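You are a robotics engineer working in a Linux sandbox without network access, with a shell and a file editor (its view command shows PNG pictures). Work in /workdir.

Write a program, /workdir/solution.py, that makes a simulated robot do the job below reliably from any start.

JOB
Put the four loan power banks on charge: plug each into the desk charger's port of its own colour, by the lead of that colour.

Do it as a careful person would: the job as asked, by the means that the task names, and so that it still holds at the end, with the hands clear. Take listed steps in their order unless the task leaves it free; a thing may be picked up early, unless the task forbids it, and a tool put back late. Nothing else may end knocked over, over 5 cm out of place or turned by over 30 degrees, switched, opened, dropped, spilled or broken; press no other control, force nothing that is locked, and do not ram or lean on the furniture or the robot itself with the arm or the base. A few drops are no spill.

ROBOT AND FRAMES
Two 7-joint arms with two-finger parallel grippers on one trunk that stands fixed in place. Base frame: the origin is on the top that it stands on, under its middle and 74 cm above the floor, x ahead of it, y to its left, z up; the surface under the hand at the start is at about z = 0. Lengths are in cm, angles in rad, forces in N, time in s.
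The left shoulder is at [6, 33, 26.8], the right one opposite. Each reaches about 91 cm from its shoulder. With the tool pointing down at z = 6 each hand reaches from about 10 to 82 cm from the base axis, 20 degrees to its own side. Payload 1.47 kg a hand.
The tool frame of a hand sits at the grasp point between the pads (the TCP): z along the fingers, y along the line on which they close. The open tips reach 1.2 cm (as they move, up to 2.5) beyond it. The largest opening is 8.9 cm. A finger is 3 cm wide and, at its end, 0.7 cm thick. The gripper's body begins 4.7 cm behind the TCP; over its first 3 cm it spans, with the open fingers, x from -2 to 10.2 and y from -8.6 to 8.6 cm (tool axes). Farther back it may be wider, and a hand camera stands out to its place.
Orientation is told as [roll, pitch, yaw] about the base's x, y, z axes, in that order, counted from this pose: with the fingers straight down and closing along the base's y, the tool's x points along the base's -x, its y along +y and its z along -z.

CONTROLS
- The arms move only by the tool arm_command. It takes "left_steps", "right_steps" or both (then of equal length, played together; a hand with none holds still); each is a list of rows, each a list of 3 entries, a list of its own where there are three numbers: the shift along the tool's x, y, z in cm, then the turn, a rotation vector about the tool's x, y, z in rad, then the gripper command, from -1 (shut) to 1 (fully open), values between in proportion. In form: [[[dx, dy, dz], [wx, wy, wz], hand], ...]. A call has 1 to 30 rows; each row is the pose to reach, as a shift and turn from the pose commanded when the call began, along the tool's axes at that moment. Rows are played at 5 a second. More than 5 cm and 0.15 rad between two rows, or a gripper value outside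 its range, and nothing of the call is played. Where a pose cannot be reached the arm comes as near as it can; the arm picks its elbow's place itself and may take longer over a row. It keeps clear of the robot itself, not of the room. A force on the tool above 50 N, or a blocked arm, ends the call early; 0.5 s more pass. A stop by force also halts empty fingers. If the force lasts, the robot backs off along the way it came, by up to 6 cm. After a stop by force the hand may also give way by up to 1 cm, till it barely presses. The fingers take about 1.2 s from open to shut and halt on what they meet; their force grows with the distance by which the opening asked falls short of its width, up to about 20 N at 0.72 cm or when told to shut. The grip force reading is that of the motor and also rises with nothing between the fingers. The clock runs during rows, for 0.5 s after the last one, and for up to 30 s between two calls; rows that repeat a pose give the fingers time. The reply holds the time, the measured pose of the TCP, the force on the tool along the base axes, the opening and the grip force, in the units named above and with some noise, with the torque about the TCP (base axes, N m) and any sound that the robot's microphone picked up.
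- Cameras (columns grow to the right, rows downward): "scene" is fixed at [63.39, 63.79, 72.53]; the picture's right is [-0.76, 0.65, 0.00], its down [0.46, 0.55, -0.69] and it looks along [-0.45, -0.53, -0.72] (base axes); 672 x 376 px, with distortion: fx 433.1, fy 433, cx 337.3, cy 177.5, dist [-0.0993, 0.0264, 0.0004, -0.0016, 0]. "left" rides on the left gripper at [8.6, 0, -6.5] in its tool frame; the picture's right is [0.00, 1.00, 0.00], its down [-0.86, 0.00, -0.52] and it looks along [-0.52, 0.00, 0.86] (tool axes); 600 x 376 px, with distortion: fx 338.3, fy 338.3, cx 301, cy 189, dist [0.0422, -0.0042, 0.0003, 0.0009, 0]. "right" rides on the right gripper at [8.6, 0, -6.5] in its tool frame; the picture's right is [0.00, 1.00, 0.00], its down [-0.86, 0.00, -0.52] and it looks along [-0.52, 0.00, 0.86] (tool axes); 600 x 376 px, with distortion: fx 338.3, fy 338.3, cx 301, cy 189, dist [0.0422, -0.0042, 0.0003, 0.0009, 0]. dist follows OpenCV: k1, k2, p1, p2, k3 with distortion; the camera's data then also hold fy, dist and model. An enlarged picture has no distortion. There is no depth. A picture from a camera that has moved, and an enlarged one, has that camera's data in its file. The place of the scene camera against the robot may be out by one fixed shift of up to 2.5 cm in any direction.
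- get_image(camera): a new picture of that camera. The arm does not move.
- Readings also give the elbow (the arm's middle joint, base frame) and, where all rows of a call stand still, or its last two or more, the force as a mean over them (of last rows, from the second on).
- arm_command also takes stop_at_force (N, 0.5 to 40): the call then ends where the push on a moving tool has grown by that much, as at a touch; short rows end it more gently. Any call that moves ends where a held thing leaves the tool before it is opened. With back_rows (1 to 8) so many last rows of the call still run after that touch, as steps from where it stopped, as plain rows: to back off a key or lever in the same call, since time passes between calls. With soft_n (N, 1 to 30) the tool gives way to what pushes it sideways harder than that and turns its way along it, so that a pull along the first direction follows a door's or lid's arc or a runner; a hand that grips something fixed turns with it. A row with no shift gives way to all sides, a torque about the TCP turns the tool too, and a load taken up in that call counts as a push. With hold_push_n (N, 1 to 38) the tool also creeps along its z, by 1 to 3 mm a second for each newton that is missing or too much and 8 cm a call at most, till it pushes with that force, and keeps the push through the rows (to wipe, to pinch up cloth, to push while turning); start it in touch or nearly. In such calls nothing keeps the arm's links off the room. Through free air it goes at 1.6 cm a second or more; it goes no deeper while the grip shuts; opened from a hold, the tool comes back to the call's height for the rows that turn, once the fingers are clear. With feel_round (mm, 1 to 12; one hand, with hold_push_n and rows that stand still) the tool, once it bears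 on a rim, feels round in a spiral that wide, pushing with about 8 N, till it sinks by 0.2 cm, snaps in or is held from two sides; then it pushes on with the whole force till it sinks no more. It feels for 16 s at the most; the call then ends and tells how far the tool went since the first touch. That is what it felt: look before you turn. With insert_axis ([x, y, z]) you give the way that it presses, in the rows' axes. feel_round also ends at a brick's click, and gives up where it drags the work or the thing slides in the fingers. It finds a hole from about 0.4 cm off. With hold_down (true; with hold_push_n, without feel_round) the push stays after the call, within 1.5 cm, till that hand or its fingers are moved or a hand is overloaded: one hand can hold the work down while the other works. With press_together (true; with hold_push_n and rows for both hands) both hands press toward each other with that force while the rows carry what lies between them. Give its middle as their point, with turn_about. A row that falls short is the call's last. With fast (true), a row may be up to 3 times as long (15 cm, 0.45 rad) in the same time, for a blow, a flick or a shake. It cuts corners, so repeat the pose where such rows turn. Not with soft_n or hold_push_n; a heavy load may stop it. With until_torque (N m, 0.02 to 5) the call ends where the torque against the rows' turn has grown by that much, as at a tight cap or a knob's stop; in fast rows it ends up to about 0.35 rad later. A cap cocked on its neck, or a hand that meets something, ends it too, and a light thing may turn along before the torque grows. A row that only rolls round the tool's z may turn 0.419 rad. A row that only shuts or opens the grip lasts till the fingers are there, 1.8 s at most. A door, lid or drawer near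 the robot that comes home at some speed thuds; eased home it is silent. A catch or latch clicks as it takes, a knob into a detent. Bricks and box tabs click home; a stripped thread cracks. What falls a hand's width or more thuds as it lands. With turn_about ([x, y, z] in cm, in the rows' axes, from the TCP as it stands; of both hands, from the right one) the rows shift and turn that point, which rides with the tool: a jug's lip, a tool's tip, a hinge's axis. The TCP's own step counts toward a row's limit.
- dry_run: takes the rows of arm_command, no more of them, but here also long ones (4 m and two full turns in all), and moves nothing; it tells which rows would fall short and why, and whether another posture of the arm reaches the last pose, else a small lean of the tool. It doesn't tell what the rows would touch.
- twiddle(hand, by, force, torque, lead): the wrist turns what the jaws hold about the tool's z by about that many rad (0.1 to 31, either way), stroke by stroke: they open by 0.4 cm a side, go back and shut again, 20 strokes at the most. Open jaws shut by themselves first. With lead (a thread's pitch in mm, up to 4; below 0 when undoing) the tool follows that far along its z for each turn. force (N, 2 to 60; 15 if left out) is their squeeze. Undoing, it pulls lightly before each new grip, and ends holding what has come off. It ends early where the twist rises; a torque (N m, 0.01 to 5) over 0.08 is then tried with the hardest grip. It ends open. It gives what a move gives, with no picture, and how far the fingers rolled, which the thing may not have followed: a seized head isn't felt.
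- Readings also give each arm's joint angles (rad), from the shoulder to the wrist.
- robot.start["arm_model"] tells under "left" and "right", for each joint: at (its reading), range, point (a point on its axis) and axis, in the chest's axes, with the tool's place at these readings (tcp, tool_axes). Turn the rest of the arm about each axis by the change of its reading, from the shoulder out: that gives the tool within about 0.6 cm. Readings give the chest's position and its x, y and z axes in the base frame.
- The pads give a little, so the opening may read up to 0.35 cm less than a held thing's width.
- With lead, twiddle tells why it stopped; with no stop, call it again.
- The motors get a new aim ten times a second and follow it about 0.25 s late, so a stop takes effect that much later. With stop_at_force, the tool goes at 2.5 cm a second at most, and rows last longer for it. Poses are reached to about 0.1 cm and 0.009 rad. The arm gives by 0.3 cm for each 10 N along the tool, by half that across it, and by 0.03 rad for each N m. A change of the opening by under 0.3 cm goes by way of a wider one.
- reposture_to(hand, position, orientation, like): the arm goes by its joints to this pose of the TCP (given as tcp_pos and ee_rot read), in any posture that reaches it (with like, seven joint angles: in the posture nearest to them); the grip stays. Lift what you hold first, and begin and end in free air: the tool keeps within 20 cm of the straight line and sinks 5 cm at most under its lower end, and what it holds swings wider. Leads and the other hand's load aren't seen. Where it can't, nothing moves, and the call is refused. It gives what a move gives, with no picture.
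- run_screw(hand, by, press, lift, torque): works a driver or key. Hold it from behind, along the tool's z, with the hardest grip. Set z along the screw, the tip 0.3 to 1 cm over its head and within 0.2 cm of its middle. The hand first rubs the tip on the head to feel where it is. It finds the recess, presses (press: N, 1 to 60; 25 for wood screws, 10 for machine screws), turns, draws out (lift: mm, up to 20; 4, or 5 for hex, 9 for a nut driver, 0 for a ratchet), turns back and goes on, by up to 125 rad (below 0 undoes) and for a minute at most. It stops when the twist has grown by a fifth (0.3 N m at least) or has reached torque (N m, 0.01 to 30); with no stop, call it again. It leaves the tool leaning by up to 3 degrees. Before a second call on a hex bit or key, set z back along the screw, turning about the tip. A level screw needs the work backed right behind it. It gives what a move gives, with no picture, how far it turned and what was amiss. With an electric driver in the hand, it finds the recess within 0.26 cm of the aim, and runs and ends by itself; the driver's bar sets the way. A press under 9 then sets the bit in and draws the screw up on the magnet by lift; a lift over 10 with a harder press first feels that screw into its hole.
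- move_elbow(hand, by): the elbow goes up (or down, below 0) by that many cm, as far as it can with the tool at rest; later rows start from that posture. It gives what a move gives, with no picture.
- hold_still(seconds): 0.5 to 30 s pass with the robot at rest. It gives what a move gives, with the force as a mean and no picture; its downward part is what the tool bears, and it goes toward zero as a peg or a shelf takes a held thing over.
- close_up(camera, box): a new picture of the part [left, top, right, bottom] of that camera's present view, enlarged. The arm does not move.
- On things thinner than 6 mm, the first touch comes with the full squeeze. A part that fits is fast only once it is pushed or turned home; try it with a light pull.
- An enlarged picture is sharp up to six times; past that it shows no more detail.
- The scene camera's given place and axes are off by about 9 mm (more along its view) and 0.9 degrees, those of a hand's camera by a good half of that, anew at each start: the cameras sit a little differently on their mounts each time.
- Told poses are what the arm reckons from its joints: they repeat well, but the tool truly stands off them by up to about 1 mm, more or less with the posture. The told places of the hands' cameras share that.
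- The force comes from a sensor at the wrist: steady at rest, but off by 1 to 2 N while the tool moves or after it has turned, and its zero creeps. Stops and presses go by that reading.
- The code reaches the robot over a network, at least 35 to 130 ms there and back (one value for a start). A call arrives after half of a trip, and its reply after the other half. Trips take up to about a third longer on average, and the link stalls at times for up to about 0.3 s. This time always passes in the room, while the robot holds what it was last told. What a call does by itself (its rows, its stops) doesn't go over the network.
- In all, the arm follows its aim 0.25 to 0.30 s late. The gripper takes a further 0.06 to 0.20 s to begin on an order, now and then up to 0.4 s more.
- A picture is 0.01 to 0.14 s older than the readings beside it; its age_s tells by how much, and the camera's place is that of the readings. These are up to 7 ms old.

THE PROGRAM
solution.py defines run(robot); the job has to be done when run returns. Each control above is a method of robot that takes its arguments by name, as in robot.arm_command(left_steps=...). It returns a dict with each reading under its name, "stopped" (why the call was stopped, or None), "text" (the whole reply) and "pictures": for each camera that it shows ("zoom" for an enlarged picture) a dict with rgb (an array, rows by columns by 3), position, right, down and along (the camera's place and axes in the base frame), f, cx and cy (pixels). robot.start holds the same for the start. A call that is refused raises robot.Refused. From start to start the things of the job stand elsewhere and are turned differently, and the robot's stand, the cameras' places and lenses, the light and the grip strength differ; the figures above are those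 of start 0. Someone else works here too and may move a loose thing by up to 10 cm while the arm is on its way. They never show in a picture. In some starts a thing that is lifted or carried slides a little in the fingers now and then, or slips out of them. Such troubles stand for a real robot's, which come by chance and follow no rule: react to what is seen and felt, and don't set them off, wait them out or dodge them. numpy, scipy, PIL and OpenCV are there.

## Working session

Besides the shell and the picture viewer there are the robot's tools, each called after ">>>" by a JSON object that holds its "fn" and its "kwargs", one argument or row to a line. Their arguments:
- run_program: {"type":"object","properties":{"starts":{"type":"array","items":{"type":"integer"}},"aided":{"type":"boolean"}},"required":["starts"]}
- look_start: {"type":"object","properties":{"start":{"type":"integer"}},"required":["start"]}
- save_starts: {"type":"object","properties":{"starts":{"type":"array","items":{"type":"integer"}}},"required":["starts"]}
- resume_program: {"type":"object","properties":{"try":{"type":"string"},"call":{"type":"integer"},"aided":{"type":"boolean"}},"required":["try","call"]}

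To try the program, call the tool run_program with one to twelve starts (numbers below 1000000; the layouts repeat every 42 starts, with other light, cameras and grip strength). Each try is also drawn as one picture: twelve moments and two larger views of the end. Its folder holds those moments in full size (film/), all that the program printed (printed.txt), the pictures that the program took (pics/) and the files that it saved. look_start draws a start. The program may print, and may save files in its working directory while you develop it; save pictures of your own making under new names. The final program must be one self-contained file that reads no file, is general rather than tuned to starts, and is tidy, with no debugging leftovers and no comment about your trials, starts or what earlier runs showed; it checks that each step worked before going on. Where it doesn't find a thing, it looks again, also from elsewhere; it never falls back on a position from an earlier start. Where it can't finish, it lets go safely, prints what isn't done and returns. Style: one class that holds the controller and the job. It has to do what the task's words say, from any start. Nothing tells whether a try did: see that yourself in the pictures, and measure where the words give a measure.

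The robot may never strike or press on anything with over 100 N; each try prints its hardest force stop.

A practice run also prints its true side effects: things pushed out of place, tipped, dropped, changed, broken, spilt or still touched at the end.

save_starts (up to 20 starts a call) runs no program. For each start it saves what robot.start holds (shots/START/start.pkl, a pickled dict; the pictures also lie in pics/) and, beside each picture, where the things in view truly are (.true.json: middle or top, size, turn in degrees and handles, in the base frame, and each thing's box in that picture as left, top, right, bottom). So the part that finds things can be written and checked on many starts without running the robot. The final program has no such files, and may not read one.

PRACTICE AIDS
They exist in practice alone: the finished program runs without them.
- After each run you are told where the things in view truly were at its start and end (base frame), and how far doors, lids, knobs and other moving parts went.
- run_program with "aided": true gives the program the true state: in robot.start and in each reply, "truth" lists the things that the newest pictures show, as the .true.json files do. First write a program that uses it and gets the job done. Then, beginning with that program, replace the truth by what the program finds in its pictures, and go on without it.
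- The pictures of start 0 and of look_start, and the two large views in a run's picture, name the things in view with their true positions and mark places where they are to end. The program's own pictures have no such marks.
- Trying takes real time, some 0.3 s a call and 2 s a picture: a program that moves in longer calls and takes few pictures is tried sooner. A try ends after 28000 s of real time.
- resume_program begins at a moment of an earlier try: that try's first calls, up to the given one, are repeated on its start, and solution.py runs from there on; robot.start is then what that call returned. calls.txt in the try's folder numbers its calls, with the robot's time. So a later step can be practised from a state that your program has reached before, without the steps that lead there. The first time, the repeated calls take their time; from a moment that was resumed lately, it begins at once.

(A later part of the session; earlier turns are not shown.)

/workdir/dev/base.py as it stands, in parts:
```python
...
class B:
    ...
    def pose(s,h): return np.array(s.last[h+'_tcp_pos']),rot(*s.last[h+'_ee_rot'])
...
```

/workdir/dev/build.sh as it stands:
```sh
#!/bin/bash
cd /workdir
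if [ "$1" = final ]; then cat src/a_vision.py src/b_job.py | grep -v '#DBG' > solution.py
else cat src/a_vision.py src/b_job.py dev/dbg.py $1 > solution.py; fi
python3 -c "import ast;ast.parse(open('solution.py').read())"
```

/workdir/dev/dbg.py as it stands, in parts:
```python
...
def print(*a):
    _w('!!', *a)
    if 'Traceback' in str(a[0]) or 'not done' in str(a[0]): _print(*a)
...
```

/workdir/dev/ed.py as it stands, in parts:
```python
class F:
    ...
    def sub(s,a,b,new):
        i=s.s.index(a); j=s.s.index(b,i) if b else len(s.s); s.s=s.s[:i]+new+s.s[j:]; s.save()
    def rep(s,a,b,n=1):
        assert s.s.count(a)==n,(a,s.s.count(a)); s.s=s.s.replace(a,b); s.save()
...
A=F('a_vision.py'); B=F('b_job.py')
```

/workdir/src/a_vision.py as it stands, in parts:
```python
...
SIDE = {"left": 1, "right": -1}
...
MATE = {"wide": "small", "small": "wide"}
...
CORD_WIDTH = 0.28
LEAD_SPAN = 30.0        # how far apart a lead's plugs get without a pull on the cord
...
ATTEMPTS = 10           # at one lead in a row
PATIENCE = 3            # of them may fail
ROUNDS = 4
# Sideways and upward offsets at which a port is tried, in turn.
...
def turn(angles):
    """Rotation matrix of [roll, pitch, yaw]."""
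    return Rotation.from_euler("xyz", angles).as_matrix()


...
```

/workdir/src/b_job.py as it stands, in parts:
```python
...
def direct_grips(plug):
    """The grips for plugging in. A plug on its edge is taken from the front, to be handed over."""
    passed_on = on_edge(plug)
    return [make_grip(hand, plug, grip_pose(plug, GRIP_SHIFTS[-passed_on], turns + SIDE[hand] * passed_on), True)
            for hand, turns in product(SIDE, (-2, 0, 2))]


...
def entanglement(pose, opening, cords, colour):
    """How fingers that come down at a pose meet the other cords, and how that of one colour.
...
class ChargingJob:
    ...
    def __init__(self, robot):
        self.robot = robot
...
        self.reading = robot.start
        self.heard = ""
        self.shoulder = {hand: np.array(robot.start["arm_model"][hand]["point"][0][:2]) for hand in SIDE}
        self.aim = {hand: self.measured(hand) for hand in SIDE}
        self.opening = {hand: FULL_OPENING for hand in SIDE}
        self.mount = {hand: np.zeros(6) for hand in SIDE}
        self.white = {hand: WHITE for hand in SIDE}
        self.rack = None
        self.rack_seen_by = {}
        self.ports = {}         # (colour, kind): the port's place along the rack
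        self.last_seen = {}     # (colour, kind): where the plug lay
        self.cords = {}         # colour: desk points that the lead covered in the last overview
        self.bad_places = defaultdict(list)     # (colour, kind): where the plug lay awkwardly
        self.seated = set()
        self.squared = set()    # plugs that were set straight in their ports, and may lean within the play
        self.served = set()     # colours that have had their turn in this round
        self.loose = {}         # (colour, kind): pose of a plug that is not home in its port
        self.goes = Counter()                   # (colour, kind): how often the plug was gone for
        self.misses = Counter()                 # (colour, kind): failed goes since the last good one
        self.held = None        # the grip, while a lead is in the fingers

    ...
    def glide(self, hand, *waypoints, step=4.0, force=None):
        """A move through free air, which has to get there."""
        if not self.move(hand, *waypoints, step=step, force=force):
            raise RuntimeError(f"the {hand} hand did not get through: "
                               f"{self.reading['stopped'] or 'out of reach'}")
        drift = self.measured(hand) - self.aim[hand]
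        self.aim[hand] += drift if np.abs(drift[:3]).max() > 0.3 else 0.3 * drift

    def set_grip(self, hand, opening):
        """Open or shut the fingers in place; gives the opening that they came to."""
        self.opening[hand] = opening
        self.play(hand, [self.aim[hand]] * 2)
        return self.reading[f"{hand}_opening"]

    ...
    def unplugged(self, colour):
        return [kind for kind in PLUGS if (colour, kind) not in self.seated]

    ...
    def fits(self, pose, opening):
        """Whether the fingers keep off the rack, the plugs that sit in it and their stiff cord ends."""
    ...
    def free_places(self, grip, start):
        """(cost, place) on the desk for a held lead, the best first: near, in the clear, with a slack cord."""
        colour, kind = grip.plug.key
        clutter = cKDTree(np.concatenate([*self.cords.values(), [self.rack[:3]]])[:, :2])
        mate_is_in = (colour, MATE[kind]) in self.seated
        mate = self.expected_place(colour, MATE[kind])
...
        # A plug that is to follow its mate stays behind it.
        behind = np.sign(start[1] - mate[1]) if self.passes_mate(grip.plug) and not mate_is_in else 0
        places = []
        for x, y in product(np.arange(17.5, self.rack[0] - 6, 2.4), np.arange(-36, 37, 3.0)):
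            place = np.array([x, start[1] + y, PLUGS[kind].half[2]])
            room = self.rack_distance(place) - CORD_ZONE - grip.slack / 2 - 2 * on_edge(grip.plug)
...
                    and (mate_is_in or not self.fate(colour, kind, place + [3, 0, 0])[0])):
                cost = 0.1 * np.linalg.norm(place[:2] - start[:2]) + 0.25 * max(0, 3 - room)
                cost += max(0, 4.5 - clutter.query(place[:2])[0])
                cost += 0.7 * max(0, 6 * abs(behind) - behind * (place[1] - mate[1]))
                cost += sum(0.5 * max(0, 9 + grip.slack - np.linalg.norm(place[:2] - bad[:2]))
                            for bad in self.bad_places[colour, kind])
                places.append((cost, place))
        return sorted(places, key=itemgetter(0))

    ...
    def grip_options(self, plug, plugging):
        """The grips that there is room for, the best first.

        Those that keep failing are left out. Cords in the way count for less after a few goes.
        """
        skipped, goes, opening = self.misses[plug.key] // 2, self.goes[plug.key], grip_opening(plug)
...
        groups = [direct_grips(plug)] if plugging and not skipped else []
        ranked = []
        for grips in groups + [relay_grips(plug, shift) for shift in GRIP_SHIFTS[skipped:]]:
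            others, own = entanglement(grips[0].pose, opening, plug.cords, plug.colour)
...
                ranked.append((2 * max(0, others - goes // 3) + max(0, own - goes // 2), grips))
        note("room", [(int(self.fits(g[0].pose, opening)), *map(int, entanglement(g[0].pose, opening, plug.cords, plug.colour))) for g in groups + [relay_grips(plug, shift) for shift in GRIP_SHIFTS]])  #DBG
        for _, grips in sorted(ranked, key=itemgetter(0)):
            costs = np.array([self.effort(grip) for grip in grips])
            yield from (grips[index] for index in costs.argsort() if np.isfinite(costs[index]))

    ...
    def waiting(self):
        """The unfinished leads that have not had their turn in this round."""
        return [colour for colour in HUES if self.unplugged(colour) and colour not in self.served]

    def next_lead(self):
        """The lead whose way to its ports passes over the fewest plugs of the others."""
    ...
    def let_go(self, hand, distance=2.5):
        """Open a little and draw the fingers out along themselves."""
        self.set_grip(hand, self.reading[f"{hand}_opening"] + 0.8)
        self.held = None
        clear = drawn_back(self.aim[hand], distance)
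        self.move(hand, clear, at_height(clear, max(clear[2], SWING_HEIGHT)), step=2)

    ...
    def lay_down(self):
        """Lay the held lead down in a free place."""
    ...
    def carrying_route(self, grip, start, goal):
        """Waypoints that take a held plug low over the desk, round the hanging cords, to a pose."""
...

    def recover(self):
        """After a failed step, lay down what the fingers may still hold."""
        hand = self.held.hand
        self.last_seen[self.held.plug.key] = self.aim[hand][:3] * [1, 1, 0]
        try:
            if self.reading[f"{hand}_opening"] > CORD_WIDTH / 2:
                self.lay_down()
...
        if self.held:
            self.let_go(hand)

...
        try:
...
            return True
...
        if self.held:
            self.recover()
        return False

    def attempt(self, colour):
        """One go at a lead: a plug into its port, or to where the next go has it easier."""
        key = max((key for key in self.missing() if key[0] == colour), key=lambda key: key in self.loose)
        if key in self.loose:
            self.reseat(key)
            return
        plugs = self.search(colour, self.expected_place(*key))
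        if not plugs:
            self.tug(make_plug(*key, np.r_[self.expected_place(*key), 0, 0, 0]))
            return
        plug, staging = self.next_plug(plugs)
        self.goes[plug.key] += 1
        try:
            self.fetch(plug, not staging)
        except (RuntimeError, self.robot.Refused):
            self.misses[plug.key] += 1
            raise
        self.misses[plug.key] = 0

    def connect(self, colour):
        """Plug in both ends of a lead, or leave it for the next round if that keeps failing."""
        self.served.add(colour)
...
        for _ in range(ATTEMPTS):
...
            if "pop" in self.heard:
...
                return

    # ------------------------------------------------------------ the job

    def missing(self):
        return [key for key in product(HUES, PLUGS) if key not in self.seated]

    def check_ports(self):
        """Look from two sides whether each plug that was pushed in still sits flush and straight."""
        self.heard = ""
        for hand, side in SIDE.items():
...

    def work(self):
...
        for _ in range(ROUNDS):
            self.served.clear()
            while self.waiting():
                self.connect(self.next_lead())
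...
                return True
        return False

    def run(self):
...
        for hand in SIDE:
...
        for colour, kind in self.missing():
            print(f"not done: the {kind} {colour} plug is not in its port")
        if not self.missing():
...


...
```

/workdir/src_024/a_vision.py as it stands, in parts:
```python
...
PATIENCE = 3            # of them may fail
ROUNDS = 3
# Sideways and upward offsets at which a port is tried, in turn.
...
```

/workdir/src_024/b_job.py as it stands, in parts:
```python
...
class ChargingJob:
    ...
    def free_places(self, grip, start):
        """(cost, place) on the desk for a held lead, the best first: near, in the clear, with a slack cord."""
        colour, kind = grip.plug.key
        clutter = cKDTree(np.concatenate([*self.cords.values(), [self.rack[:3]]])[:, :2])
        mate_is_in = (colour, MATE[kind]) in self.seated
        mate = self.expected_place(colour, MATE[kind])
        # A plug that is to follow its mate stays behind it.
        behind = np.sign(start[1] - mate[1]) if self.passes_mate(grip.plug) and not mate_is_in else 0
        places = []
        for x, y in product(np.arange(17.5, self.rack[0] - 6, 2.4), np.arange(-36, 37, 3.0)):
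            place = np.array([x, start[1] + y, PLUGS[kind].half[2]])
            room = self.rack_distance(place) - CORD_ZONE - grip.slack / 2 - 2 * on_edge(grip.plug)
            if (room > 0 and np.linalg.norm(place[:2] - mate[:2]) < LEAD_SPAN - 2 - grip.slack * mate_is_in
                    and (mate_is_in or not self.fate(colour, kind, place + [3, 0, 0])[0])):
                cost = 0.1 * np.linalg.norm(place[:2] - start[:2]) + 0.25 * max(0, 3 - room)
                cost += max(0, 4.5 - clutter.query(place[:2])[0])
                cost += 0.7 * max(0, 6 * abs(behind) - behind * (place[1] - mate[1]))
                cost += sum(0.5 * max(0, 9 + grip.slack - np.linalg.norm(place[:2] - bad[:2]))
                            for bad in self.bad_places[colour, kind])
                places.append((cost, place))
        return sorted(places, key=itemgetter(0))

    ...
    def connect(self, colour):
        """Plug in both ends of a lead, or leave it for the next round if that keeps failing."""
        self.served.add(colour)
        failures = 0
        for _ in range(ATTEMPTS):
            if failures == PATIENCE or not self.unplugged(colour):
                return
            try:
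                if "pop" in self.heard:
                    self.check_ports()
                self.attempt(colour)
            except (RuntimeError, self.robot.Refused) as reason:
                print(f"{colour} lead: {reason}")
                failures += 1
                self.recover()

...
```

```bash
cd /workdir && PYTHONPATH=dev python3 - <<'E'
from ed import *
B.sub('''    def recover(self):''','''    def attempt(self''','''    def recover(self):
        """After a failed step, lay down what the fingers may still hold."""
        hand = self.held.hand
        self.last_seen[self.held.plug.key] = self.aim[hand][:3] * [1, 1, 0]
        try:
            if self.reading[f"{hand}_opening"] > CORD_WIDTH / 2:
                self.lay_down()
        except self.failures as reason:
            print(f"laying the lead down: {reason}")
        if self.held:
            self.let_go(hand)

    def managed(self, step, *arguments):
        """Do a step; gives whether it worked, and leaves the fingers empty if not."""
        try:
            step(*arguments)
            return True
        except self.failures as reason:
            print(step.__name__, *arguments, f"failed: {reason}")
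        if self.held:
            self.recover()
        return False

''')
B.sub('''        failures = 0
        for _ in range(ATTEMPTS):''','''    # ------------------------------------------------------------ the job''','''        setbacks = 0
        for _ in range(ATTEMPTS):
            setbacks += not self.managed(self.attempt, colour)
            if "pop" in self.heard:
                self.managed(self.check_ports)
            if setbacks == PATIENCE or not self.unplugged(colour):
                return

''')
B.sub('''    def work(self):''','''        for colour, kind in self.missing():
            print(f"not done''','''    def work(self):
        """Connect the leads in rounds; True once every plug is seen to be home."""
        for _ in range(ROUNDS):
            self.served.clear()
            while self.waiting():
                self.connect(self.next_lead())
            if self.managed(self.check_ports) and not self.missing():
                return True
        return False

    def run(self):
        done = any(self.managed(self.survey) for _ in range(PATIENCE)) and self.work()
        for hand in SIDE:
            self.managed(self.park, hand)
''')
B.rep('''        if not self.missing():
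            print("all four power banks are on charge")
''','''        if not self.missing():
            print("all four power banks are on charge" if done else "not done: the last look at the plugs")
''')
B.rep('''        self.reading = robot.start
''','''        self.failures = (RuntimeError, ValueError, robot.Refused)
        self.reading = robot.start
''')
B.sub('''            others, own = entanglement(grips[0].pose''','''                ranked.append''','''            others, own = entanglement(grips[0].pose, opening, plug.cords, plug.colour)
            # A pinched cord would be dragged along, and pull out a plug that it leads to.
            pinching = others == 2 or own == 2 and mate_is_in
            if self.fits(grips[0].pose, opening) and (not pinching or goes % 4 == 0):
''')
B.rep('''        groups = [direct_grips(plug)] if plugging''','''        mate_is_in = (plug.colour, MATE[plug.kind]) in self.seated
        groups = [direct_grips(plug)] if plugging''')
B.rep('''        # A plug that is to follow its mate stays behind it.
''','''        span = LEAD_SPAN - 2
        if grip.slack and mate_is_in:
            span = np.clip(np.linalg.norm(start[:2] - mate[:2]) + 2, 18, span - grip.slack)
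        # A plug that is to follow its mate stays behind it.
''')
B.rep("< LEAD_SPAN - 2 - grip.slack * mate_is_in","< span")
A.rep("ROUNDS = 3","ROUNDS = 4")
E
grep -n "partial" src/*.py; grep -n "def grip_options" -A22 src/b_job.py;  grep -n "def free_places" -A28 src/b_job.py
```

```text
src/a_vision.py:8:from functools import partial
src/a_vision.py:471:    fit = partial(fit_outline, sights, kind, np.array)
582:    def grip_options(self, plug, plugging):
583-        """The grips that there is room for, the best first.
584-
585-        Those that keep failing are left out. Cords in the way count for less after a few goes.
586-        """
587-        skipped, goes, opening = self.misses[plug.key] // 2, self.goes[plug.key], grip_opening(plug)
588-        mate_is_in = (plug.colour, MATE[plug.kind]) in self.seated
589-        groups = [direct_grips(plug)] if plugging and not skipped else []
590-        ranked = []
591-        for grips in groups + [relay_grips(plug, shift) for shift in GRIP_SHIFTS[skipped:]]:
592-            others, own = entanglement(grips[0].pose, opening, plug.cords, plug.colour)
593-            # A pinched cord would be dragged along, and pull out a plug that it leads to.
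594-            pinching = others == 2 or own == 2 and mate_is_in
595-            if self.fits(grips[0].pose, opening) and (not pinching or goes % 4 == 0):
596-                ranked.append((2 * max(0, others - goes // 3) + max(0, own - goes // 2), grips))
597-        note("room", [(int(self.fits(g[0].pose, opening)), *map(int, entanglement(g[0].pose, opening, plug.cords, plug.colour))) for g in groups + [relay_grips(plug, shift) for shift in GRIP_SHIFTS]])  #DBG
598-        for _, grips in sorted(ranked, key=itemgetter(0)):
599-            costs = np.array([self.effort(grip) for grip in grips])
600-            yield from (grips[index] for index in costs.argsort() if np.isfinite(costs[index]))
601-
602-    def cord_grips(self, plug):
603-        """Grips on a plug's cord where it lies straight and free, the nearest to the plug first."""
604-        points, shunned = self.cords[plug.colour], list(self.bad_places[plug.key])
541:    def free_places(self, grip, start):
542-        """(cost, place) on the desk for a held lead, the best first: near, in the clear, with a slack cord."""
543-        colour, kind = grip.plug.key
544-        clutter = cKDTree(np.concatenate([*self.cords.values(), [self.rack[:3]]])[:, :2])
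545-        mate_is_in = (colour, MATE[kind]) in self.seated
546-        mate = self.expected_place(colour, MATE[kind])
547-        span = LEAD_SPAN - 2
548-        if grip.slack and mate_is_in:
549-            span = np.clip(np.linalg.norm(start[:2] - mate[:2]) + 2, 18, span - grip.slack)
550-        # A plug that is to follow its mate stays behind it.
551-        behind = np.sign(start[1] - mate[1]) if self.passes_mate(grip.plug) and not mate_is_in else 0
552-        places = []
553-        for x, y in product(np.arange(17.5, self.rack[0] - 6, 2.4), np.arange(-36, 37, 3.0)):
554-            place = np.array([x, start[1] + y, PLUGS[kind].half[2]])
555-            room = self.rack_distance(place) - CORD_ZONE - grip.slack / 2 - 2 * on_edge(grip.plug)
556-            if (room > 0 and np.linalg.norm(place[:2] - mate[:2]) < span
557-                    and (mate_is_in or not self.fate(colour, kind, place + [3, 0, 0])[0])):
558-                cost = 0.1 * np.linalg.norm(place[:2] - start[:2]) + 0.25 * max(0, 3 - room)
559-                cost += max(0, 4.5 - clutter.query(place[:2])[0])
560-                cost += 0.7 * max(0, 6 * abs(behind) - behind * (place[1] - mate[1]))
561-                cost += sum(0.5 * max(0, 9 + grip.slack - np.linalg.norm(place[:2] - bad[:2]))
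562-                            for bad in self.bad_places[colour, kind])
563-                places.append((cost, place))
564-        return sorted(places, key=itemgetter(0))
565-
566-    def resting_place(self, grip, start):
567-        """(cost, pose) for laying a held lead down so that its plug is easy to take on from there."""
568-        best = (np.inf, start)
569-        for cost, place in self.free_places(grip, start):
```

```bash
cd /workdir && cat > dev/x4.py <<'E'
def tweak(job):
    """emulated drops, slides in the fingers and stale sightings"""
    rng=np.random.default_rng(int(abs(job.reading['left_tcp_pos'][0]*1e3+job.reading['right_tcp_pos'][1]*1e5))+SEED)
    carry,close_on,inspect=job.carry,job.close_on,job.inspect
    def carry2(goal):
        if rng.random()>0.25: return carry(goal)
        hand=job.held.hand; way=job.carrying_route(job.held,job.aim[hand],goal)
        k=min(len(way),rng.integers(2,len(way)+2))
        job.glide(hand,*way[:k],step=2.5); job.set_grip(hand,3.0); job.set_grip(hand,0)
        raise RuntimeError(f'X-DROP {k}/{len(way)}')
    def close2(grip,opening,least):
        u=rng.random()
        if grip.direct and u<0.3:
            s=rng.uniform(-0.6,0.6) if u>0.05 else 0; t=0 if u>0.05 else rng.uniform(0.5,3)
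            d=np.r_[turn(grip.pose[3:])@[s,t,0],0,0,0]; print(f'X-SLIDE {-s:.2f} {t:.1f}')
            grip.pose=grip.pose+d; grip.plug.pose=grip.plug.pose+d
        return close_on(grip,opening,least)
    def inspect2(hand,plug):
        if rng.random()<0.08:
            d=rng.normal(0,2,2); print(f'X-MOVED {d}'); plug.pose=plug.pose+np.r_[d,0,0,0,0]
        return inspect(hand,plug)
    job.carry,job.close_on,job.inspect=carry2,close2,inspect2
SEED=0
E
dev/build.sh dev/x4.py
```

```text
(no output)
```

>>> {"fn": "run_program", "kwargs": {
  "starts": [118,128,131,136,141,148,159,165],
  "aided": true
}}

```text
start 118: the program ran to its end; ended at 670 s after 544 calls; force stops 0; side effects: none; picture: runs/025_start118/film.png
truly, at the start (base frame, cm): blue charging lead middle [41.2, 45.1, 0.2]; wide blue plug middle [52.9, 42.5, 0.5], turned -118.0 degrees; small blue plug middle [50.0, 37.2, 0.4], turned -118.0 degrees; red charging lead middle [33.0, 2.3, 0.2]; wide red plug middle [31.8, 9.4, 0.5], turned 27.0 degrees; small red plug middle [37.2, 12.0, 0.4], turned 27.0 degrees; yellow charging lead middle [25.3, -7.1, 0.2]; wide yellow plug middle [31.2, -17.5, 0.5], turned -165.0 degrees; small yellow plug middle [25.3, -18.9, 0.4], turned -165.0 degrees; green charging lead middle [32.9, -41.3, 0.2]; wide green plug middle [44.3, -37.5, 0.5], turned -87.0 degrees; small green plug middle [44.5, -43.5, 0.4], turned -87.0 degrees
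truly, at the end (base frame, cm): blue charging lead middle [30.3, -10.2, 1.8]; wide blue plug middle [41.8, -5.1, 4.2], turned -90.0 degrees; small blue plug middle [41.6, -14.5, 4.2], turned -90.0 degrees; red charging lead middle [36.0, 10.6, 1.9]; wide red plug middle [41.8, 1.7, 4.2], turned -90.0 degrees; small red plug middle [41.6, 23.5, 4.2], turned -90.0 degrees; yellow charging lead middle [32.4, 10.7, 2.1]; wide yellow plug middle [41.8, 5.1, 4.2], turned -90.0 degrees; small yellow plug middle [41.6, 14.5, 4.2], turned -90.0 degrees; green charging lead middle [30.7, -12.5, 1.6]; wide green plug middle [41.8, -1.7, 4.2], turned -90.0 degrees; small green plug middle [41.6, -23.5, 4.2], turned -90.0 degrees
seated 8 real 1161 cpu 29

start 128: the program ran to its end; ended at 1520 s after 1119 calls; force stops 0; side effects: none; picture: runs/025_start128/film.png
truly, at the start (base frame, cm): blue charging lead middle [30.9, 29.3, 0.2]; wide blue plug middle [38.2, 38.8, 0.5], turned -52.0 degrees; small blue plug middle [41.7, 34.0, 0.4], turned -52.0 degrees; red charging lead middle [33.1, 14.6, 0.2]; wide red plug middle [32.2, 26.4, 0.5], turned -10.0 degrees; small red plug middle [38.1, 25.4, 0.4], turned -10.0 degrees; yellow charging lead middle [33.2, -12.8, 0.2]; wide yellow plug middle [37.2, -24.1, 0.5], turned -175.0 degrees; small yellow plug middle [31.2, -24.4, 0.4], turned -175.0 degrees; green charging lead middle [22.5, -49.1, 0.2]; wide green plug middle [31.4, -41.1, 0.5], turned -63.0 degrees; small green plug middle [34.0, -46.5, 0.4], turned -63.0 degrees
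truly, at the end (base frame, cm): blue charging lead middle [30.3, -10.0, 1.8]; wide blue plug middle [41.8, -5.1, 4.2], turned -90.0 degrees; small blue plug middle [41.6, -14.5, 4.2], turned -90.0 degrees; red charging lead middle [34.0, 15.4, 4.0]; wide red plug middle [41.8, 1.7, 4.2], turned -91.0 degrees; small red plug middle [41.6, 23.5, 4.2], turned -90.0 degrees; yellow charging lead middle [33.5, 15.7, 5.1]; wide yellow plug middle [41.8, 5.1, 4.2], turned -90.0 degrees; small yellow plug middle [32.1, 20.7, 1.1], turned -13.0 degrees; green charging lead middle [30.8, -12.9, 1.6]; wide green plug middle [41.8, -1.7, 4.2], turned -90.0 degrees; small green plug middle [41.6, -23.5, 4.2], turned -90.0 degrees
not done: the small yellow plug is not in its port
seated 7 real 2309 cpu 48

start 131: the program ran to its end; ended at 761 s after 618 calls; force stops 0; side effects: none; picture: runs/025_start131/film.png
truly, at the start (base frame, cm): blue charging lead middle [23.1, 48.6, 0.2]; wide blue plug middle [34.8, 51.1, 0.5], turned -92.0 degrees; small blue plug middle [34.4, 45.1, 0.4], turned -92.0 degrees; red charging lead middle [36.0, 9.4, 0.3]; wide red plug middle [28.9, 20.0, 0.5], turned 20.0 degrees; small red plug middle [34.6, 21.9, 0.4], turned 20.0 degrees; yellow charging lead middle [23.3, 12.5, 0.2]; wide yellow plug middle [26.3, 0.9, 0.5], turned 180.0 degrees; small yellow plug middle [20.3, 1.1, 0.4], turned 180.0 degrees; green charging lead middle [38.1, -33.1, 0.2]; wide green plug middle [48.0, -26.4, 0.5], turned -71.0 degrees; small green plug middle [49.9, -32.1, 0.4], turned -71.0 degrees
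truly, at the end (base frame, cm): blue charging lead middle [30.3, -0.1, 1.8]; wide blue plug middle [41.8, 4.9, 4.2], turned -90.0 degrees; small blue plug middle [41.6, -4.5, 4.2], turned -90.0 degrees; red charging lead middle [37.1, 18.0, 2.0]; wide red plug middle [41.8, 11.7, 4.2], turned -90.0 degrees; small red plug middle [41.6, 33.5, 4.2], turned -90.0 degrees; yellow charging lead middle [32.6, 21.3, 2.0]; wide yellow plug middle [41.8, 15.1, 4.2], turned -90.0 degrees; small yellow plug middle [41.6, 24.5, 4.2], turned -90.0 degrees; green charging lead middle [30.7, -2.5, 1.6]; wide green plug middle [41.7, 8.3, 4.2], turned -90.0 degrees; small green plug middle [41.6, -13.5, 4.2], turned -90.0 degrees
seated 8 real 1403 cpu 31

start 136: the program ran to its end; ended at 502 s after 420 calls; force stops 0; side effects: none; picture: runs/025_start136/film.png
truly, at the start (base frame, cm): blue charging lead middle [28.6, 41.9, 0.2]; wide blue plug middle [40.5, 40.8, 0.5], turned -110.0 degrees; small blue plug middle [38.3, 35.2, 0.4], turned -110.0 degrees; red charging lead middle [31.5, 7.5, 0.2]; wide red plug middle [25.5, 18.1, 0.5], turned 11.0 degrees; small red plug middle [32.2, 19.3, 0.4], turned 19.0 degrees; yellow charging lead middle [34.8, 2.6, 0.4]; wide yellow plug middle [38.2, -7.8, 0.5], turned -177.0 degrees; small yellow plug middle [32.9, -9.7, 0.4], turned -179.0 degrees; green charging lead middle [34.3, -40.3, 0.2]; wide green plug middle [45.8, -43.5, 0.5], turned -120.0 degrees; small green plug middle [42.7, -48.6, 0.4], turned -120.0 degrees
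truly, at the end (base frame, cm): blue charging lead middle [30.3, -9.2, 1.7]; wide blue plug middle [41.8, -5.1, 4.2], turned -90.0 degrees; small blue plug middle [41.6, -14.5, 4.1], turned -90.0 degrees; red charging lead middle [34.1, 10.1, 2.2]; wide red plug middle [41.8, 1.7, 4.2], turned -90.0 degrees; small red plug middle [41.6, 23.5, 4.2], turned -90.0 degrees; yellow charging lead middle [30.2, 10.3, 2.8]; wide yellow plug middle [41.8, 5.1, 4.2], turned 90.0 degrees; small yellow plug middle [41.6, 14.5, 4.2], turned -90.0 degrees; green charging lead middle [30.7, -12.5, 1.6]; wide green plug middle [41.8, -1.7, 4.2], turned -90.0 degrees; small green plug middle [41.6, -23.5, 4.2], turned -90.0 degrees
seated 8 real 906 cpu 22

start 141: the program ran to its end; ended at 806 s after 646 calls; force stops 0; side effects: none; picture: runs/025_start141/film.png
truly, at the start (base frame, cm): blue charging lead middle [22.3, 35.6, 0.2]; wide blue plug middle [34.2, 34.3, 0.5], turned -111.0 degrees; small blue plug middle [31.9, 28.8, 0.4], turned -111.0 degrees; red charging lead middle [32.6, 8.0, 0.2]; wide red plug middle [27.8, 19.0, 0.5], turned 9.0 degrees; small red plug middle [33.8, 19.8, 0.4], turned 9.0 degrees; yellow charging lead middle [25.9, -10.6, 0.2]; wide yellow plug middle [31.5, -21.2, 0.5], turned -167.0 degrees; small yellow plug middle [25.7, -22.4, 0.4], turned -167.0 degrees; green charging lead middle [26.4, -38.0, 0.2]; wide green plug middle [37.3, -33.1, 0.5], turned -80.0 degrees; small green plug middle [38.1, -39.1, 0.4], turned -80.0 degrees
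truly, at the end (base frame, cm): blue charging lead middle [30.3, -13.4, 1.8]; wide blue plug middle [41.8, -10.1, 4.2], turned -90.0 degrees; small blue plug middle [41.6, -19.5, 4.2], turned -90.0 degrees; red charging lead middle [34.3, 8.1, 2.6]; wide red plug middle [41.8, -3.3, 4.2], turned -90.0 degrees; small red plug middle [41.6, 18.5, 4.2], turned -90.0 degrees; yellow charging lead middle [32.3, 5.1, 2.3]; wide yellow plug middle [41.8, 0.1, 4.2], turned -90.0 degrees; small yellow plug middle [41.6, 9.5, 4.2], turned -90.0 degrees; green charging lead middle [30.8, -17.6, 1.6]; wide green plug middle [41.8, -6.7, 4.2], turned -90.0 degrees; small green plug middle [41.6, -28.5, 4.2], turned -90.0 degrees
seated 8 real 1502 cpu 27

start 148: the program ran to its end; ended at 1164 s after 882 calls; force stops 0; side effects: none; picture: runs/025_start148/film.png
truly, at the start (base frame, cm): blue charging lead middle [22.5, 40.3, 0.2]; wide blue plug middle [34.2, 43.0, 0.5], turned -92.0 degrees; small blue plug middle [33.8, 37.0, 0.4], turned -92.0 degrees; red charging lead middle [31.1, 3.9, 0.2]; wide red plug middle [26.5, 11.1, 0.5], turned 25.0 degrees; small red plug middle [32.0, 13.4, 0.4], turned 25.0 degrees; yellow charging lead middle [33.3, -0.7, 0.2]; wide yellow plug middle [39.8, -3.1, 0.5], turned -160.0 degrees; small yellow plug middle [34.1, -5.1, 0.4], turned -160.0 degrees; green charging lead middle [29.1, -32.4, 0.2]; wide green plug middle [40.7, -35.5, 0.5], turned -120.0 degrees; small green plug middle [37.6, -40.7, 0.4], turned -120.0 degrees
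truly, at the end (base frame, cm): blue charging lead middle [30.4, -5.0, 1.8]; wide blue plug middle [41.8, -0.1, 4.2], turned -90.0 degrees; small blue plug middle [41.6, -9.5, 4.2], turned -90.0 degrees; red charging lead middle [33.5, 14.8, 3.6]; wide red plug middle [41.8, 6.7, 4.2], turned -90.0 degrees; small red plug middle [41.6, 28.5, 4.2], turned -90.0 degrees; yellow charging lead middle [36.6, 15.7, 2.3]; wide yellow plug middle [41.7, 10.1, 4.2], turned -90.0 degrees; small yellow plug middle [41.6, 19.5, 4.2], turned -90.0 degrees; green charging lead middle [30.7, -7.7, 1.6]; wide green plug middle [41.8, 3.3, 4.2], turned -90.0 degrees; small green plug middle [41.6, -18.5, 4.2], turned -90.0 degrees
seated 8 real 1841 cpu 39

start 159: the program ran to its end; ended at 834 s after 672 calls; force stops 0; side effects: none; picture: runs/025_start159/film.png
truly, at the start (base frame, cm): blue charging lead middle [38.4, 44.3, 0.2]; wide blue plug middle [49.9, 41.2, 0.5], turned -119.0 degrees; small blue plug middle [46.8, 36.1, 0.4], turned -119.0 degrees; red charging lead middle [32.8, 12.6, 0.2]; wide red plug middle [33.9, 24.5, 0.5], turned -20.0 degrees; small red plug middle [39.5, 22.3, 0.4], turned -20.0 degrees; yellow charging lead middle [36.2, -2.8, 0.2]; wide yellow plug middle [40.2, -14.8, 0.5], turned 174.0 degrees; small yellow plug middle [34.2, -13.9, 0.4], turned 174.0 degrees; green charging lead middle [31.2, -46.9, 0.2]; wide green plug middle [41.7, -41.1, 0.5], turned -76.0 degrees; small green plug middle [43.0, -46.9, 0.4], turned -76.0 degrees
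truly, at the end (base frame, cm): blue charging lead middle [30.3, -10.3, 1.8]; wide blue plug middle [41.8, -5.1, 4.2], turned -90.0 degrees; small blue plug middle [41.6, -14.5, 4.2], turned -90.0 degrees; red charging lead middle [35.6, 11.4, 2.5]; wide red plug middle [41.8, 1.7, 4.2], turned -90.0 degrees; small red plug middle [41.6, 23.5, 4.2], turned -90.0 degrees; yellow charging lead middle [34.4, 13.9, 1.9]; wide yellow plug middle [41.8, 5.1, 4.2], turned -90.0 degrees; small yellow plug middle [41.6, 14.5, 4.2], turned -90.0 degrees; green charging lead middle [30.7, -12.8, 1.5]; wide green plug middle [41.8, -1.7, 4.2], turned -90.0 degrees; small green plug middle [41.6, -23.5, 4.2], turned -91.0 degrees
seated 8 real 1513 cpu 32

start 165: the program ran to its end; ended at 645 s after 485 calls; force stops 0; side effects: none; picture: runs/025_start165/film.png
truly, at the start (base frame, cm): blue charging lead middle [40.1, 45.6, 0.2]; wide blue plug middle [52.1, 46.1, 0.5], turned -102.0 degrees; small blue plug middle [50.6, 40.3, 0.4], turned -102.0 degrees; red charging lead middle [31.1, 14.4, 0.2]; wide red plug middle [33.9, 26.0, 0.5], turned -28.0 degrees; small red plug middle [39.1, 23.1, 0.4], turned -28.0 degrees; yellow charging lead middle [34.8, -16.8, 0.2]; wide yellow plug middle [37.6, -28.5, 0.5], turned 179.0 degrees; small yellow plug middle [31.6, -28.2, 0.4], turned 179.0 degrees; green charging lead middle [39.7, -46.8, 0.2]; wide green plug middle [51.1, -43.1, 0.5], turned -87.0 degrees; small green plug middle [51.2, -49.1, 0.4], turned -87.0 degrees
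truly, at the end (base frame, cm): blue charging lead middle [30.3, -10.3, 1.8]; wide blue plug middle [41.8, -5.1, 4.2], turned -90.0 degrees; small blue plug middle [41.6, -14.5, 4.2], turned -90.0 degrees; red charging lead middle [34.5, 9.5, 2.2]; wide red plug middle [41.8, 1.7, 4.2], turned -90.0 degrees; small red plug middle [41.6, 23.5, 4.2], turned -90.0 degrees; yellow charging lead middle [32.5, 11.1, 2.1]; wide yellow plug middle [41.8, 5.1, 4.2], turned -90.0 degrees; small yellow plug middle [41.6, 14.5, 4.2], turned -90.0 degrees; green charging lead middle [30.7, -12.4, 1.6]; wide green plug middle [41.8, -1.7, 4.2], turned -90.0 degrees; small green plug middle [41.6, -23.5, 4.2], turned -90.0 degrees
seated 8 real 1122 cpu 23
```

```bash
cd /workdir && python3 dev/story.py 25 && wc -l src/*.py
```

```text
25_start118 670s: 72:rs L x0.8 o1.27 <attempt red failed: X-DROP 5/5> | 98:rs L x0.8 o1.27 <attempt red failed: X-DROP 4/5> | 123:rs L x2.1 o1.25 LAY | 150:rw L x-1.4 o1.61 LAY | 172: <X-SLIDE 0.52 0.0> | rw | rs | yw | 268:ys R x0.8 o1.25 <attempt yellow failed: X-DROP 9/9> | ys | 323:gs R x0.8 o1.27 LAY | gw | 376:gs R x0.8 o1.27 <attempt green failed: X-DROP 5/5> | gs | 437:bw L x0.8 o1.61 LAY | 469:bs L x0.8 r-0.21 z0.5 o1.25 IN | 488: <X-SLIDE 0.00 2.5> | 491: <attempt blue failed: the fingers do not get down far enough> | 509: <X-SLIDE 0.00 0.5> | bw
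25_start128 1520s: 75:rs L x0.8 o1.23 h0.22 <attempt red failed: X-DROP 3/5> | 105:rs L x2.1 o1.29 h0.25 LAY | rs | rw | yw | 211: <X-SLIDE 0.37 0.0> | 217:ys R x0.8 o1.29 <attempt yellow failed: X-DROP 7/9> | 241:TUG | 244:ys L x2.0 r-0.01 z1.0 <attempt yellow failed: the fingers do not get down far enough> | 251: <X-MOVED [-1.284 -2.894]> | 266:TUG | 276:ys L x-2.5 r-0.01 z1.0 o1.29 h0.21 LAY | 303:ys L x0.8 r0.14 z0.8 o1.29 <attempt yellow failed: X-DROP 4/5> | 329:gw R x0.8 o1.59 LAY | gw | gs | 409:bw L x0.8 o1.59 LAY | 438:bs L x0.8 o1.29 <attempt blue failed: X-DROP 12/12> | 455: <X-SLIDE 0.00 1.2> | 458: <attempt blue failed: the fingers do not get down far enough> | 475: <X-SLIDE 0.00 2.6> | 478: <attempt blue failed: the fingers do not get down far enough> | 515:bs R x0.8 r-0.21 z0.3 <X-SLIDE 0.01 0.0> | 521:bs R x0.8 o1.29 <attempt blue failed: X-DROP 4/4> | 546:bs L x2.1 lean-0.05 r-0.40 z0.4 o1.29 LAY | bs | 600:bw R x-1.4 o1.59 LAY | 622: <X-SLIDE 0.00 1.6> | 625: <attempt blue failed: the fingers do not get down far enough> | 644: <X-SLIDE 0.18 0.0> | bw | 677:TUG | 686:ys L x0.8 r-0.71 z1.9 m0.042 o0.24 LAY | 699:TUG | 704:ys L x4.2 o0.24 LAY | 721: <X-MOVED [-2.581  3.144]> | 729:ys R x2.1 r0.24 z1.0 m0.097 <attempt yellow failed: the plug does not lie as it was seen> | 749:ys R x2.1 lean-0.30 r-0.80 z1.6 <X-SLIDE 0.00 2.4> | 755:ys R x2.1 lean-0.30 o0.0 h0.56 <attempt yellow failed: the grip missed: the fingers shut to 0.00 cm> | 779:TUG | 789:ys R x-5.0 r-0.70 z1.6 m0.049 o0.24 h0.22 LAY | 820:TUG | 826:ys R x0.9 r-0.55 z1.6 m0.055 o0.0 h0.57 <attempt yellow failed: the grip missed: the fingers shut to 0.00 cm> | 835: <wide yellow plug: it does not sit flush in its port> | 885:TUG | 895:ys L x1.7 r-0.53 z1.6 m0.047 o0.0 h0.54 <attempt yellow failed: the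 grip missed: the fingers shut to 0.00 cm> | 912:ys L x0.8 r-0.21 z1.4 <X-SLIDE 0.00 2.3> | 917:ys L x0.8 o0.0 <attempt yellow failed: the grip missed: the fingers shut to 0.00 cm> | 939:TUG | 944:ys L x8.0 r-0.21 z1.2 o0.24 LAY | 983:ys R x2.1 lean0.30 r1.26 z1.8 o0.84 HAND2.73 <attempt yellow failed: the other hand did not get hold of the plug> | 985:ys R x2.1 lean0.30 LAY | 1036:TUG | 1039:ys R x2.5 r-0.02 z0.8 <attempt yellow failed: the fingers do not get down far enough> | 1063:ys L x0.8 o1.23 <attempt yellow failed: the plug cannot be made out in the fingers> | 1065:ys L x0.8 LAY | 1096: <attempt yellow failed: no part of the lead can be gripped> | 1117: <not done: the small yellow plug is not in its port>
25_start131 761s: 68: <X-SLIDE 0.47 0.0> | 74:rs L x0.8 o1.23 <attempt red failed: X-DROP 2/5> | rs | 128:rw R x-1.4 o1.59 LAY | 149: <X-SLIDE 0.00 2.7> | 152: <attempt red failed: the fingers do not get down far enough> | rw | 189: <X-MOVED [-0.565  2.998]> | 197:ys R x0.8 r0.38 z0.6 m0.066 <attempt yellow failed: the plug does not lie as it was seen> | 222:ys R x0.8 o1.29 <attempt yellow failed: X-DROP 7/8> | 242: <X-SLIDE 0.41 0.0> | 248:yw R x0.8 o1.59 <attempt yellow failed: X-DROP 4/5> | 273:gs R x0.8 o1.29 LAY | gw | 321: <X-SLIDE -0.22 0.0> | gs | 361:bs L x0.8 r-0.19 z0.3 o1.23 IN | 372:TUG | 377:bw R x-5.7 o0.12 <attempt blue failed: the grip missed: the fingers shut to 0.12 cm> | 384: <X-MOVED [ 2.67 -2.21]> | 390:bw R x-1.4 r1.49 z0.1 m0.082 <attempt blue failed: the plug does not lie as it was seen> | 412:bw R x-1.4 o1.59 LAY | bw | 486:ys L x2.1 lean0.30 r0.35 z1.0 o1.32 LAY | 495:slide yw | 524:yw R x2.0 o1.59 LAY | yw | 583: <X-SLIDE 0.25 0.0> | ys
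25_start136 502s: rs | rw | ys | 140:slide yw | yw | 180: <X-MOVED [2.75 0.56]> | 196:gs R x0.8 o1.23 LAY | 218: <X-SLIDE -0.04 0.0> | gw | 250:gs R x0.8 r-0.20 z0.3 o1.27 <attempt green failed: X-DROP 5/5> | 278:gs R x0.8 r-0.18 z0.3 o1.27 IN | 304:bw L x0.8 o1.6 LAY | 333:bs L x0.8 o1.27 <attempt blue failed: X-DROP 12/12> | 354: <X-SLIDE 0.04 0.0> | bw | 383: <X-SLIDE 0.27 0.0> | bs
25_start141 806s: rs | 82: <X-MOVED [ 0.474 -0.932]> | 99:rw L x0.8 o1.59 <attempt red failed: X-DROP 4/5> | 123:rw L x-1.4 o1.59 LAY | rw | 173: <X-SLIDE 0.52 0.0> | yw | 205:ys R x0.8 o1.24 <attempt yellow failed: X-DROP 5/9> | 231:ys L x0.8 o1.24 <attempt yellow failed: X-DROP 3/5> | 255:TUG | 260:ys R x-3.3 r-0.27 z3.2 o0.2 LAY | 287:TUG | 292:ys R x-10.5 o0.2 LAY | 304:TUG | 309:ys L x-2.4 o1.28 LAY | 345:ys L x0.8 r-0.12 z0.8 o1.28 <attempt yellow failed: the plug sits badly in the fingers> | 347:ys L x0.8 LAY | 374:gs R x0.8 o1.28 LAY | gw | 430:gs R x0.8 r-0.16 z0.2 o1.28 IN | 455:bs R x0.8 r0.23 z0.2 o1.28 <attempt blue failed: X-DROP 7/11> | 472:bw L x0.8 r-0.17 z0.4 <X-SLIDE 0.10 0.0> | bw | 502:bs R x0.8 lean0.04 r0.26 z0.4 <X-SLIDE -0.25 0.0> | 508:bs R x0.8 lean0.04 o1.28 <attempt blue failed: X-DROP 5/5> | 532:bs R x-1.4 o1.28 LAY | 562:bs R x0.8 lean0.04 r0.29 z0.4 o1.28 IN | ys
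25_start148 1164s: 74:rs L x0.8 o1.24 <attempt red failed: X-DROP 4/5> | 100:rs L x0.8 o1.24 <attempt red failed: X-DROP 2/5> | 125:rs L x-1.4 o1.27 LAY | 147: <X-SLIDE -0.50 0.0> | 152:rw L x0.8 o1.61 <attempt red failed: the plug sits badly in the fingers> | 154:rw L x0.8 LAY | ys | 210:yw L x-1.4 o1.61 LAY | 237:yw L x-1.4 o1.61 LAY | 248: <X-MOVED [ 0.013 -0.075]> | 259: <X-SLIDE -0.16 0.0> | yw | gw | 329:gs R x0.8 r-0.20 z0.3 o1.27 IN | 350: <X-SLIDE -0.51 0.0> | 356:bs L x0.8 o1.24 <attempt blue failed: the plug sits badly in the fingers> | 358:bs L x0.8 LAY | 390:bw R x0.8 o1.61 h0.27 <attempt blue failed: X-DROP 6/6> | 402:TUG | 412:bw L x-8.6 o0.25 h0.19 LAY | 426:TUG | 429: <attempt blue failed: the fingers do not get down far enough> | 467:rw L x-1.4 o1.61 h0.19 LAY | 492: <attempt red failed: the fingers do not get down far enough> | rs | 549:rw L x-1.4 o1.61 h0.34 LAY | 575:TUG | 578: <attempt red failed: the fingers do not get down far enough> | 601:TUG | 604: <attempt red failed: the fingers do not get down far enough> | 633:bs R x0.8 r-0.22 z0.3 o1.27 IN | 641: <X-MOVED [ 0.603 -1.547]> | 658:bw L x0.8 o1.61 <attempt blue failed: X-DROP 2/5> | 682:bw L x-1.4 o1.61 LAY | bw | 763:rw R x2.0 o1.61 LAY | 784: <X-SLIDE 0.00 1.1> | 787: <attempt red failed: the fingers do not get down far enough> | 811:rw L x0.8 o1.61 <attempt red failed: X-DROP 5/5> | 821:TUG | 826:rw L x-2.9 o0.25 LAY | rw
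25_start159 834s: rw | 99:rs L x2.1 o1.25 LAY | 126:rs L x0.8 o1.25 <attempt red failed: X-DROP 5/5> | rs | 174:ys R x0.8 r-0.16 z0.3 <X-SLIDE -0.15 0.0> | ys | yw | 238:gs R x0.8 r-0.16 z0.3 o1.27 LAY | 266:gw R x0.8 o1.6 <attempt green failed: X-DROP 5/10> | 286:gs R x0.8 r-0.17 z0.2 <X-SLIDE 0.46 0.0> | gs | gw | 350:bw L x0.8 o1.6 LAY | 361: <X-MOVED [ 1.166 -1.725]> | 379:bs L x0.8 o1.25 <attempt blue failed: X-DROP 11/12> | 388: <X-MOVED [3.177 0.197]> | 405:bw L x0.8 o1.6 <attempt blue failed: X-DROP 6/6> | 426:bs R x0.8 r-0.17 z0.3 <X-SLIDE 0.41 0.0> | bs | 448:slide bw | 476:bw L x2.0 o1.6 LAY | 503:bw L x0.8 o1.6 <attempt blue failed: X-DROP 3/5> | 535:TUG | 541:bw R x-2.8 o0.12 h0.28 <attempt blue failed: the grip missed: the fingers shut to 0.12 cm> | 547: <X-MOVED [0.531 1.251]> | 564:bw L x0.8 o1.6 <attempt blue failed: X-DROP 2/4> | 575:TUG | 581:bw R x-8.3 o0.0 h0.26 <attempt blue failed: the grip missed: the fingers shut to 0.00 cm> | 611:TUG | 616:bw R x-9.7 o0.2 LAY | bw
25_start165 645s: 64: <X-SLIDE 0.00 2.7> | 67: <attempt red failed: the fingers do not get down far enough> | 86: <X-SLIDE 0.07 0.0> | rw | 120:rs L x0.8 o1.25 <attempt red failed: X-DROP 3/5> | rs | 174:yw R x0.8 o1.6 <attempt yellow failed: X-DROP 5/12> | 195: <X-SLIDE 0.51 0.0> | yw | ys | 255:gs R x0.8 r-0.17 z0.4 o1.27 LAY | 277: <X-SLIDE -0.12 0.0> | gw | 312:gs R x0.8 r-0.20 z0.4 o1.27 IN | 338:bw L x0.8 o1.6 LAY | 370:bs L x0.8 r-0.20 z0.3 o1.25 IN | 389: <X-SLIDE -0.45 0.0> | 395:bw L x0.8 o1.6 <attempt blue failed: X-DROP 6/6> | 402:slide bw | 414: <X-MOVED [-1.281 -1.015]> | 430:bw L x2.0 o1.6 LAY | bw
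  541 src/a_vision.py
 1021 src/b_job.py
 1562 total
```

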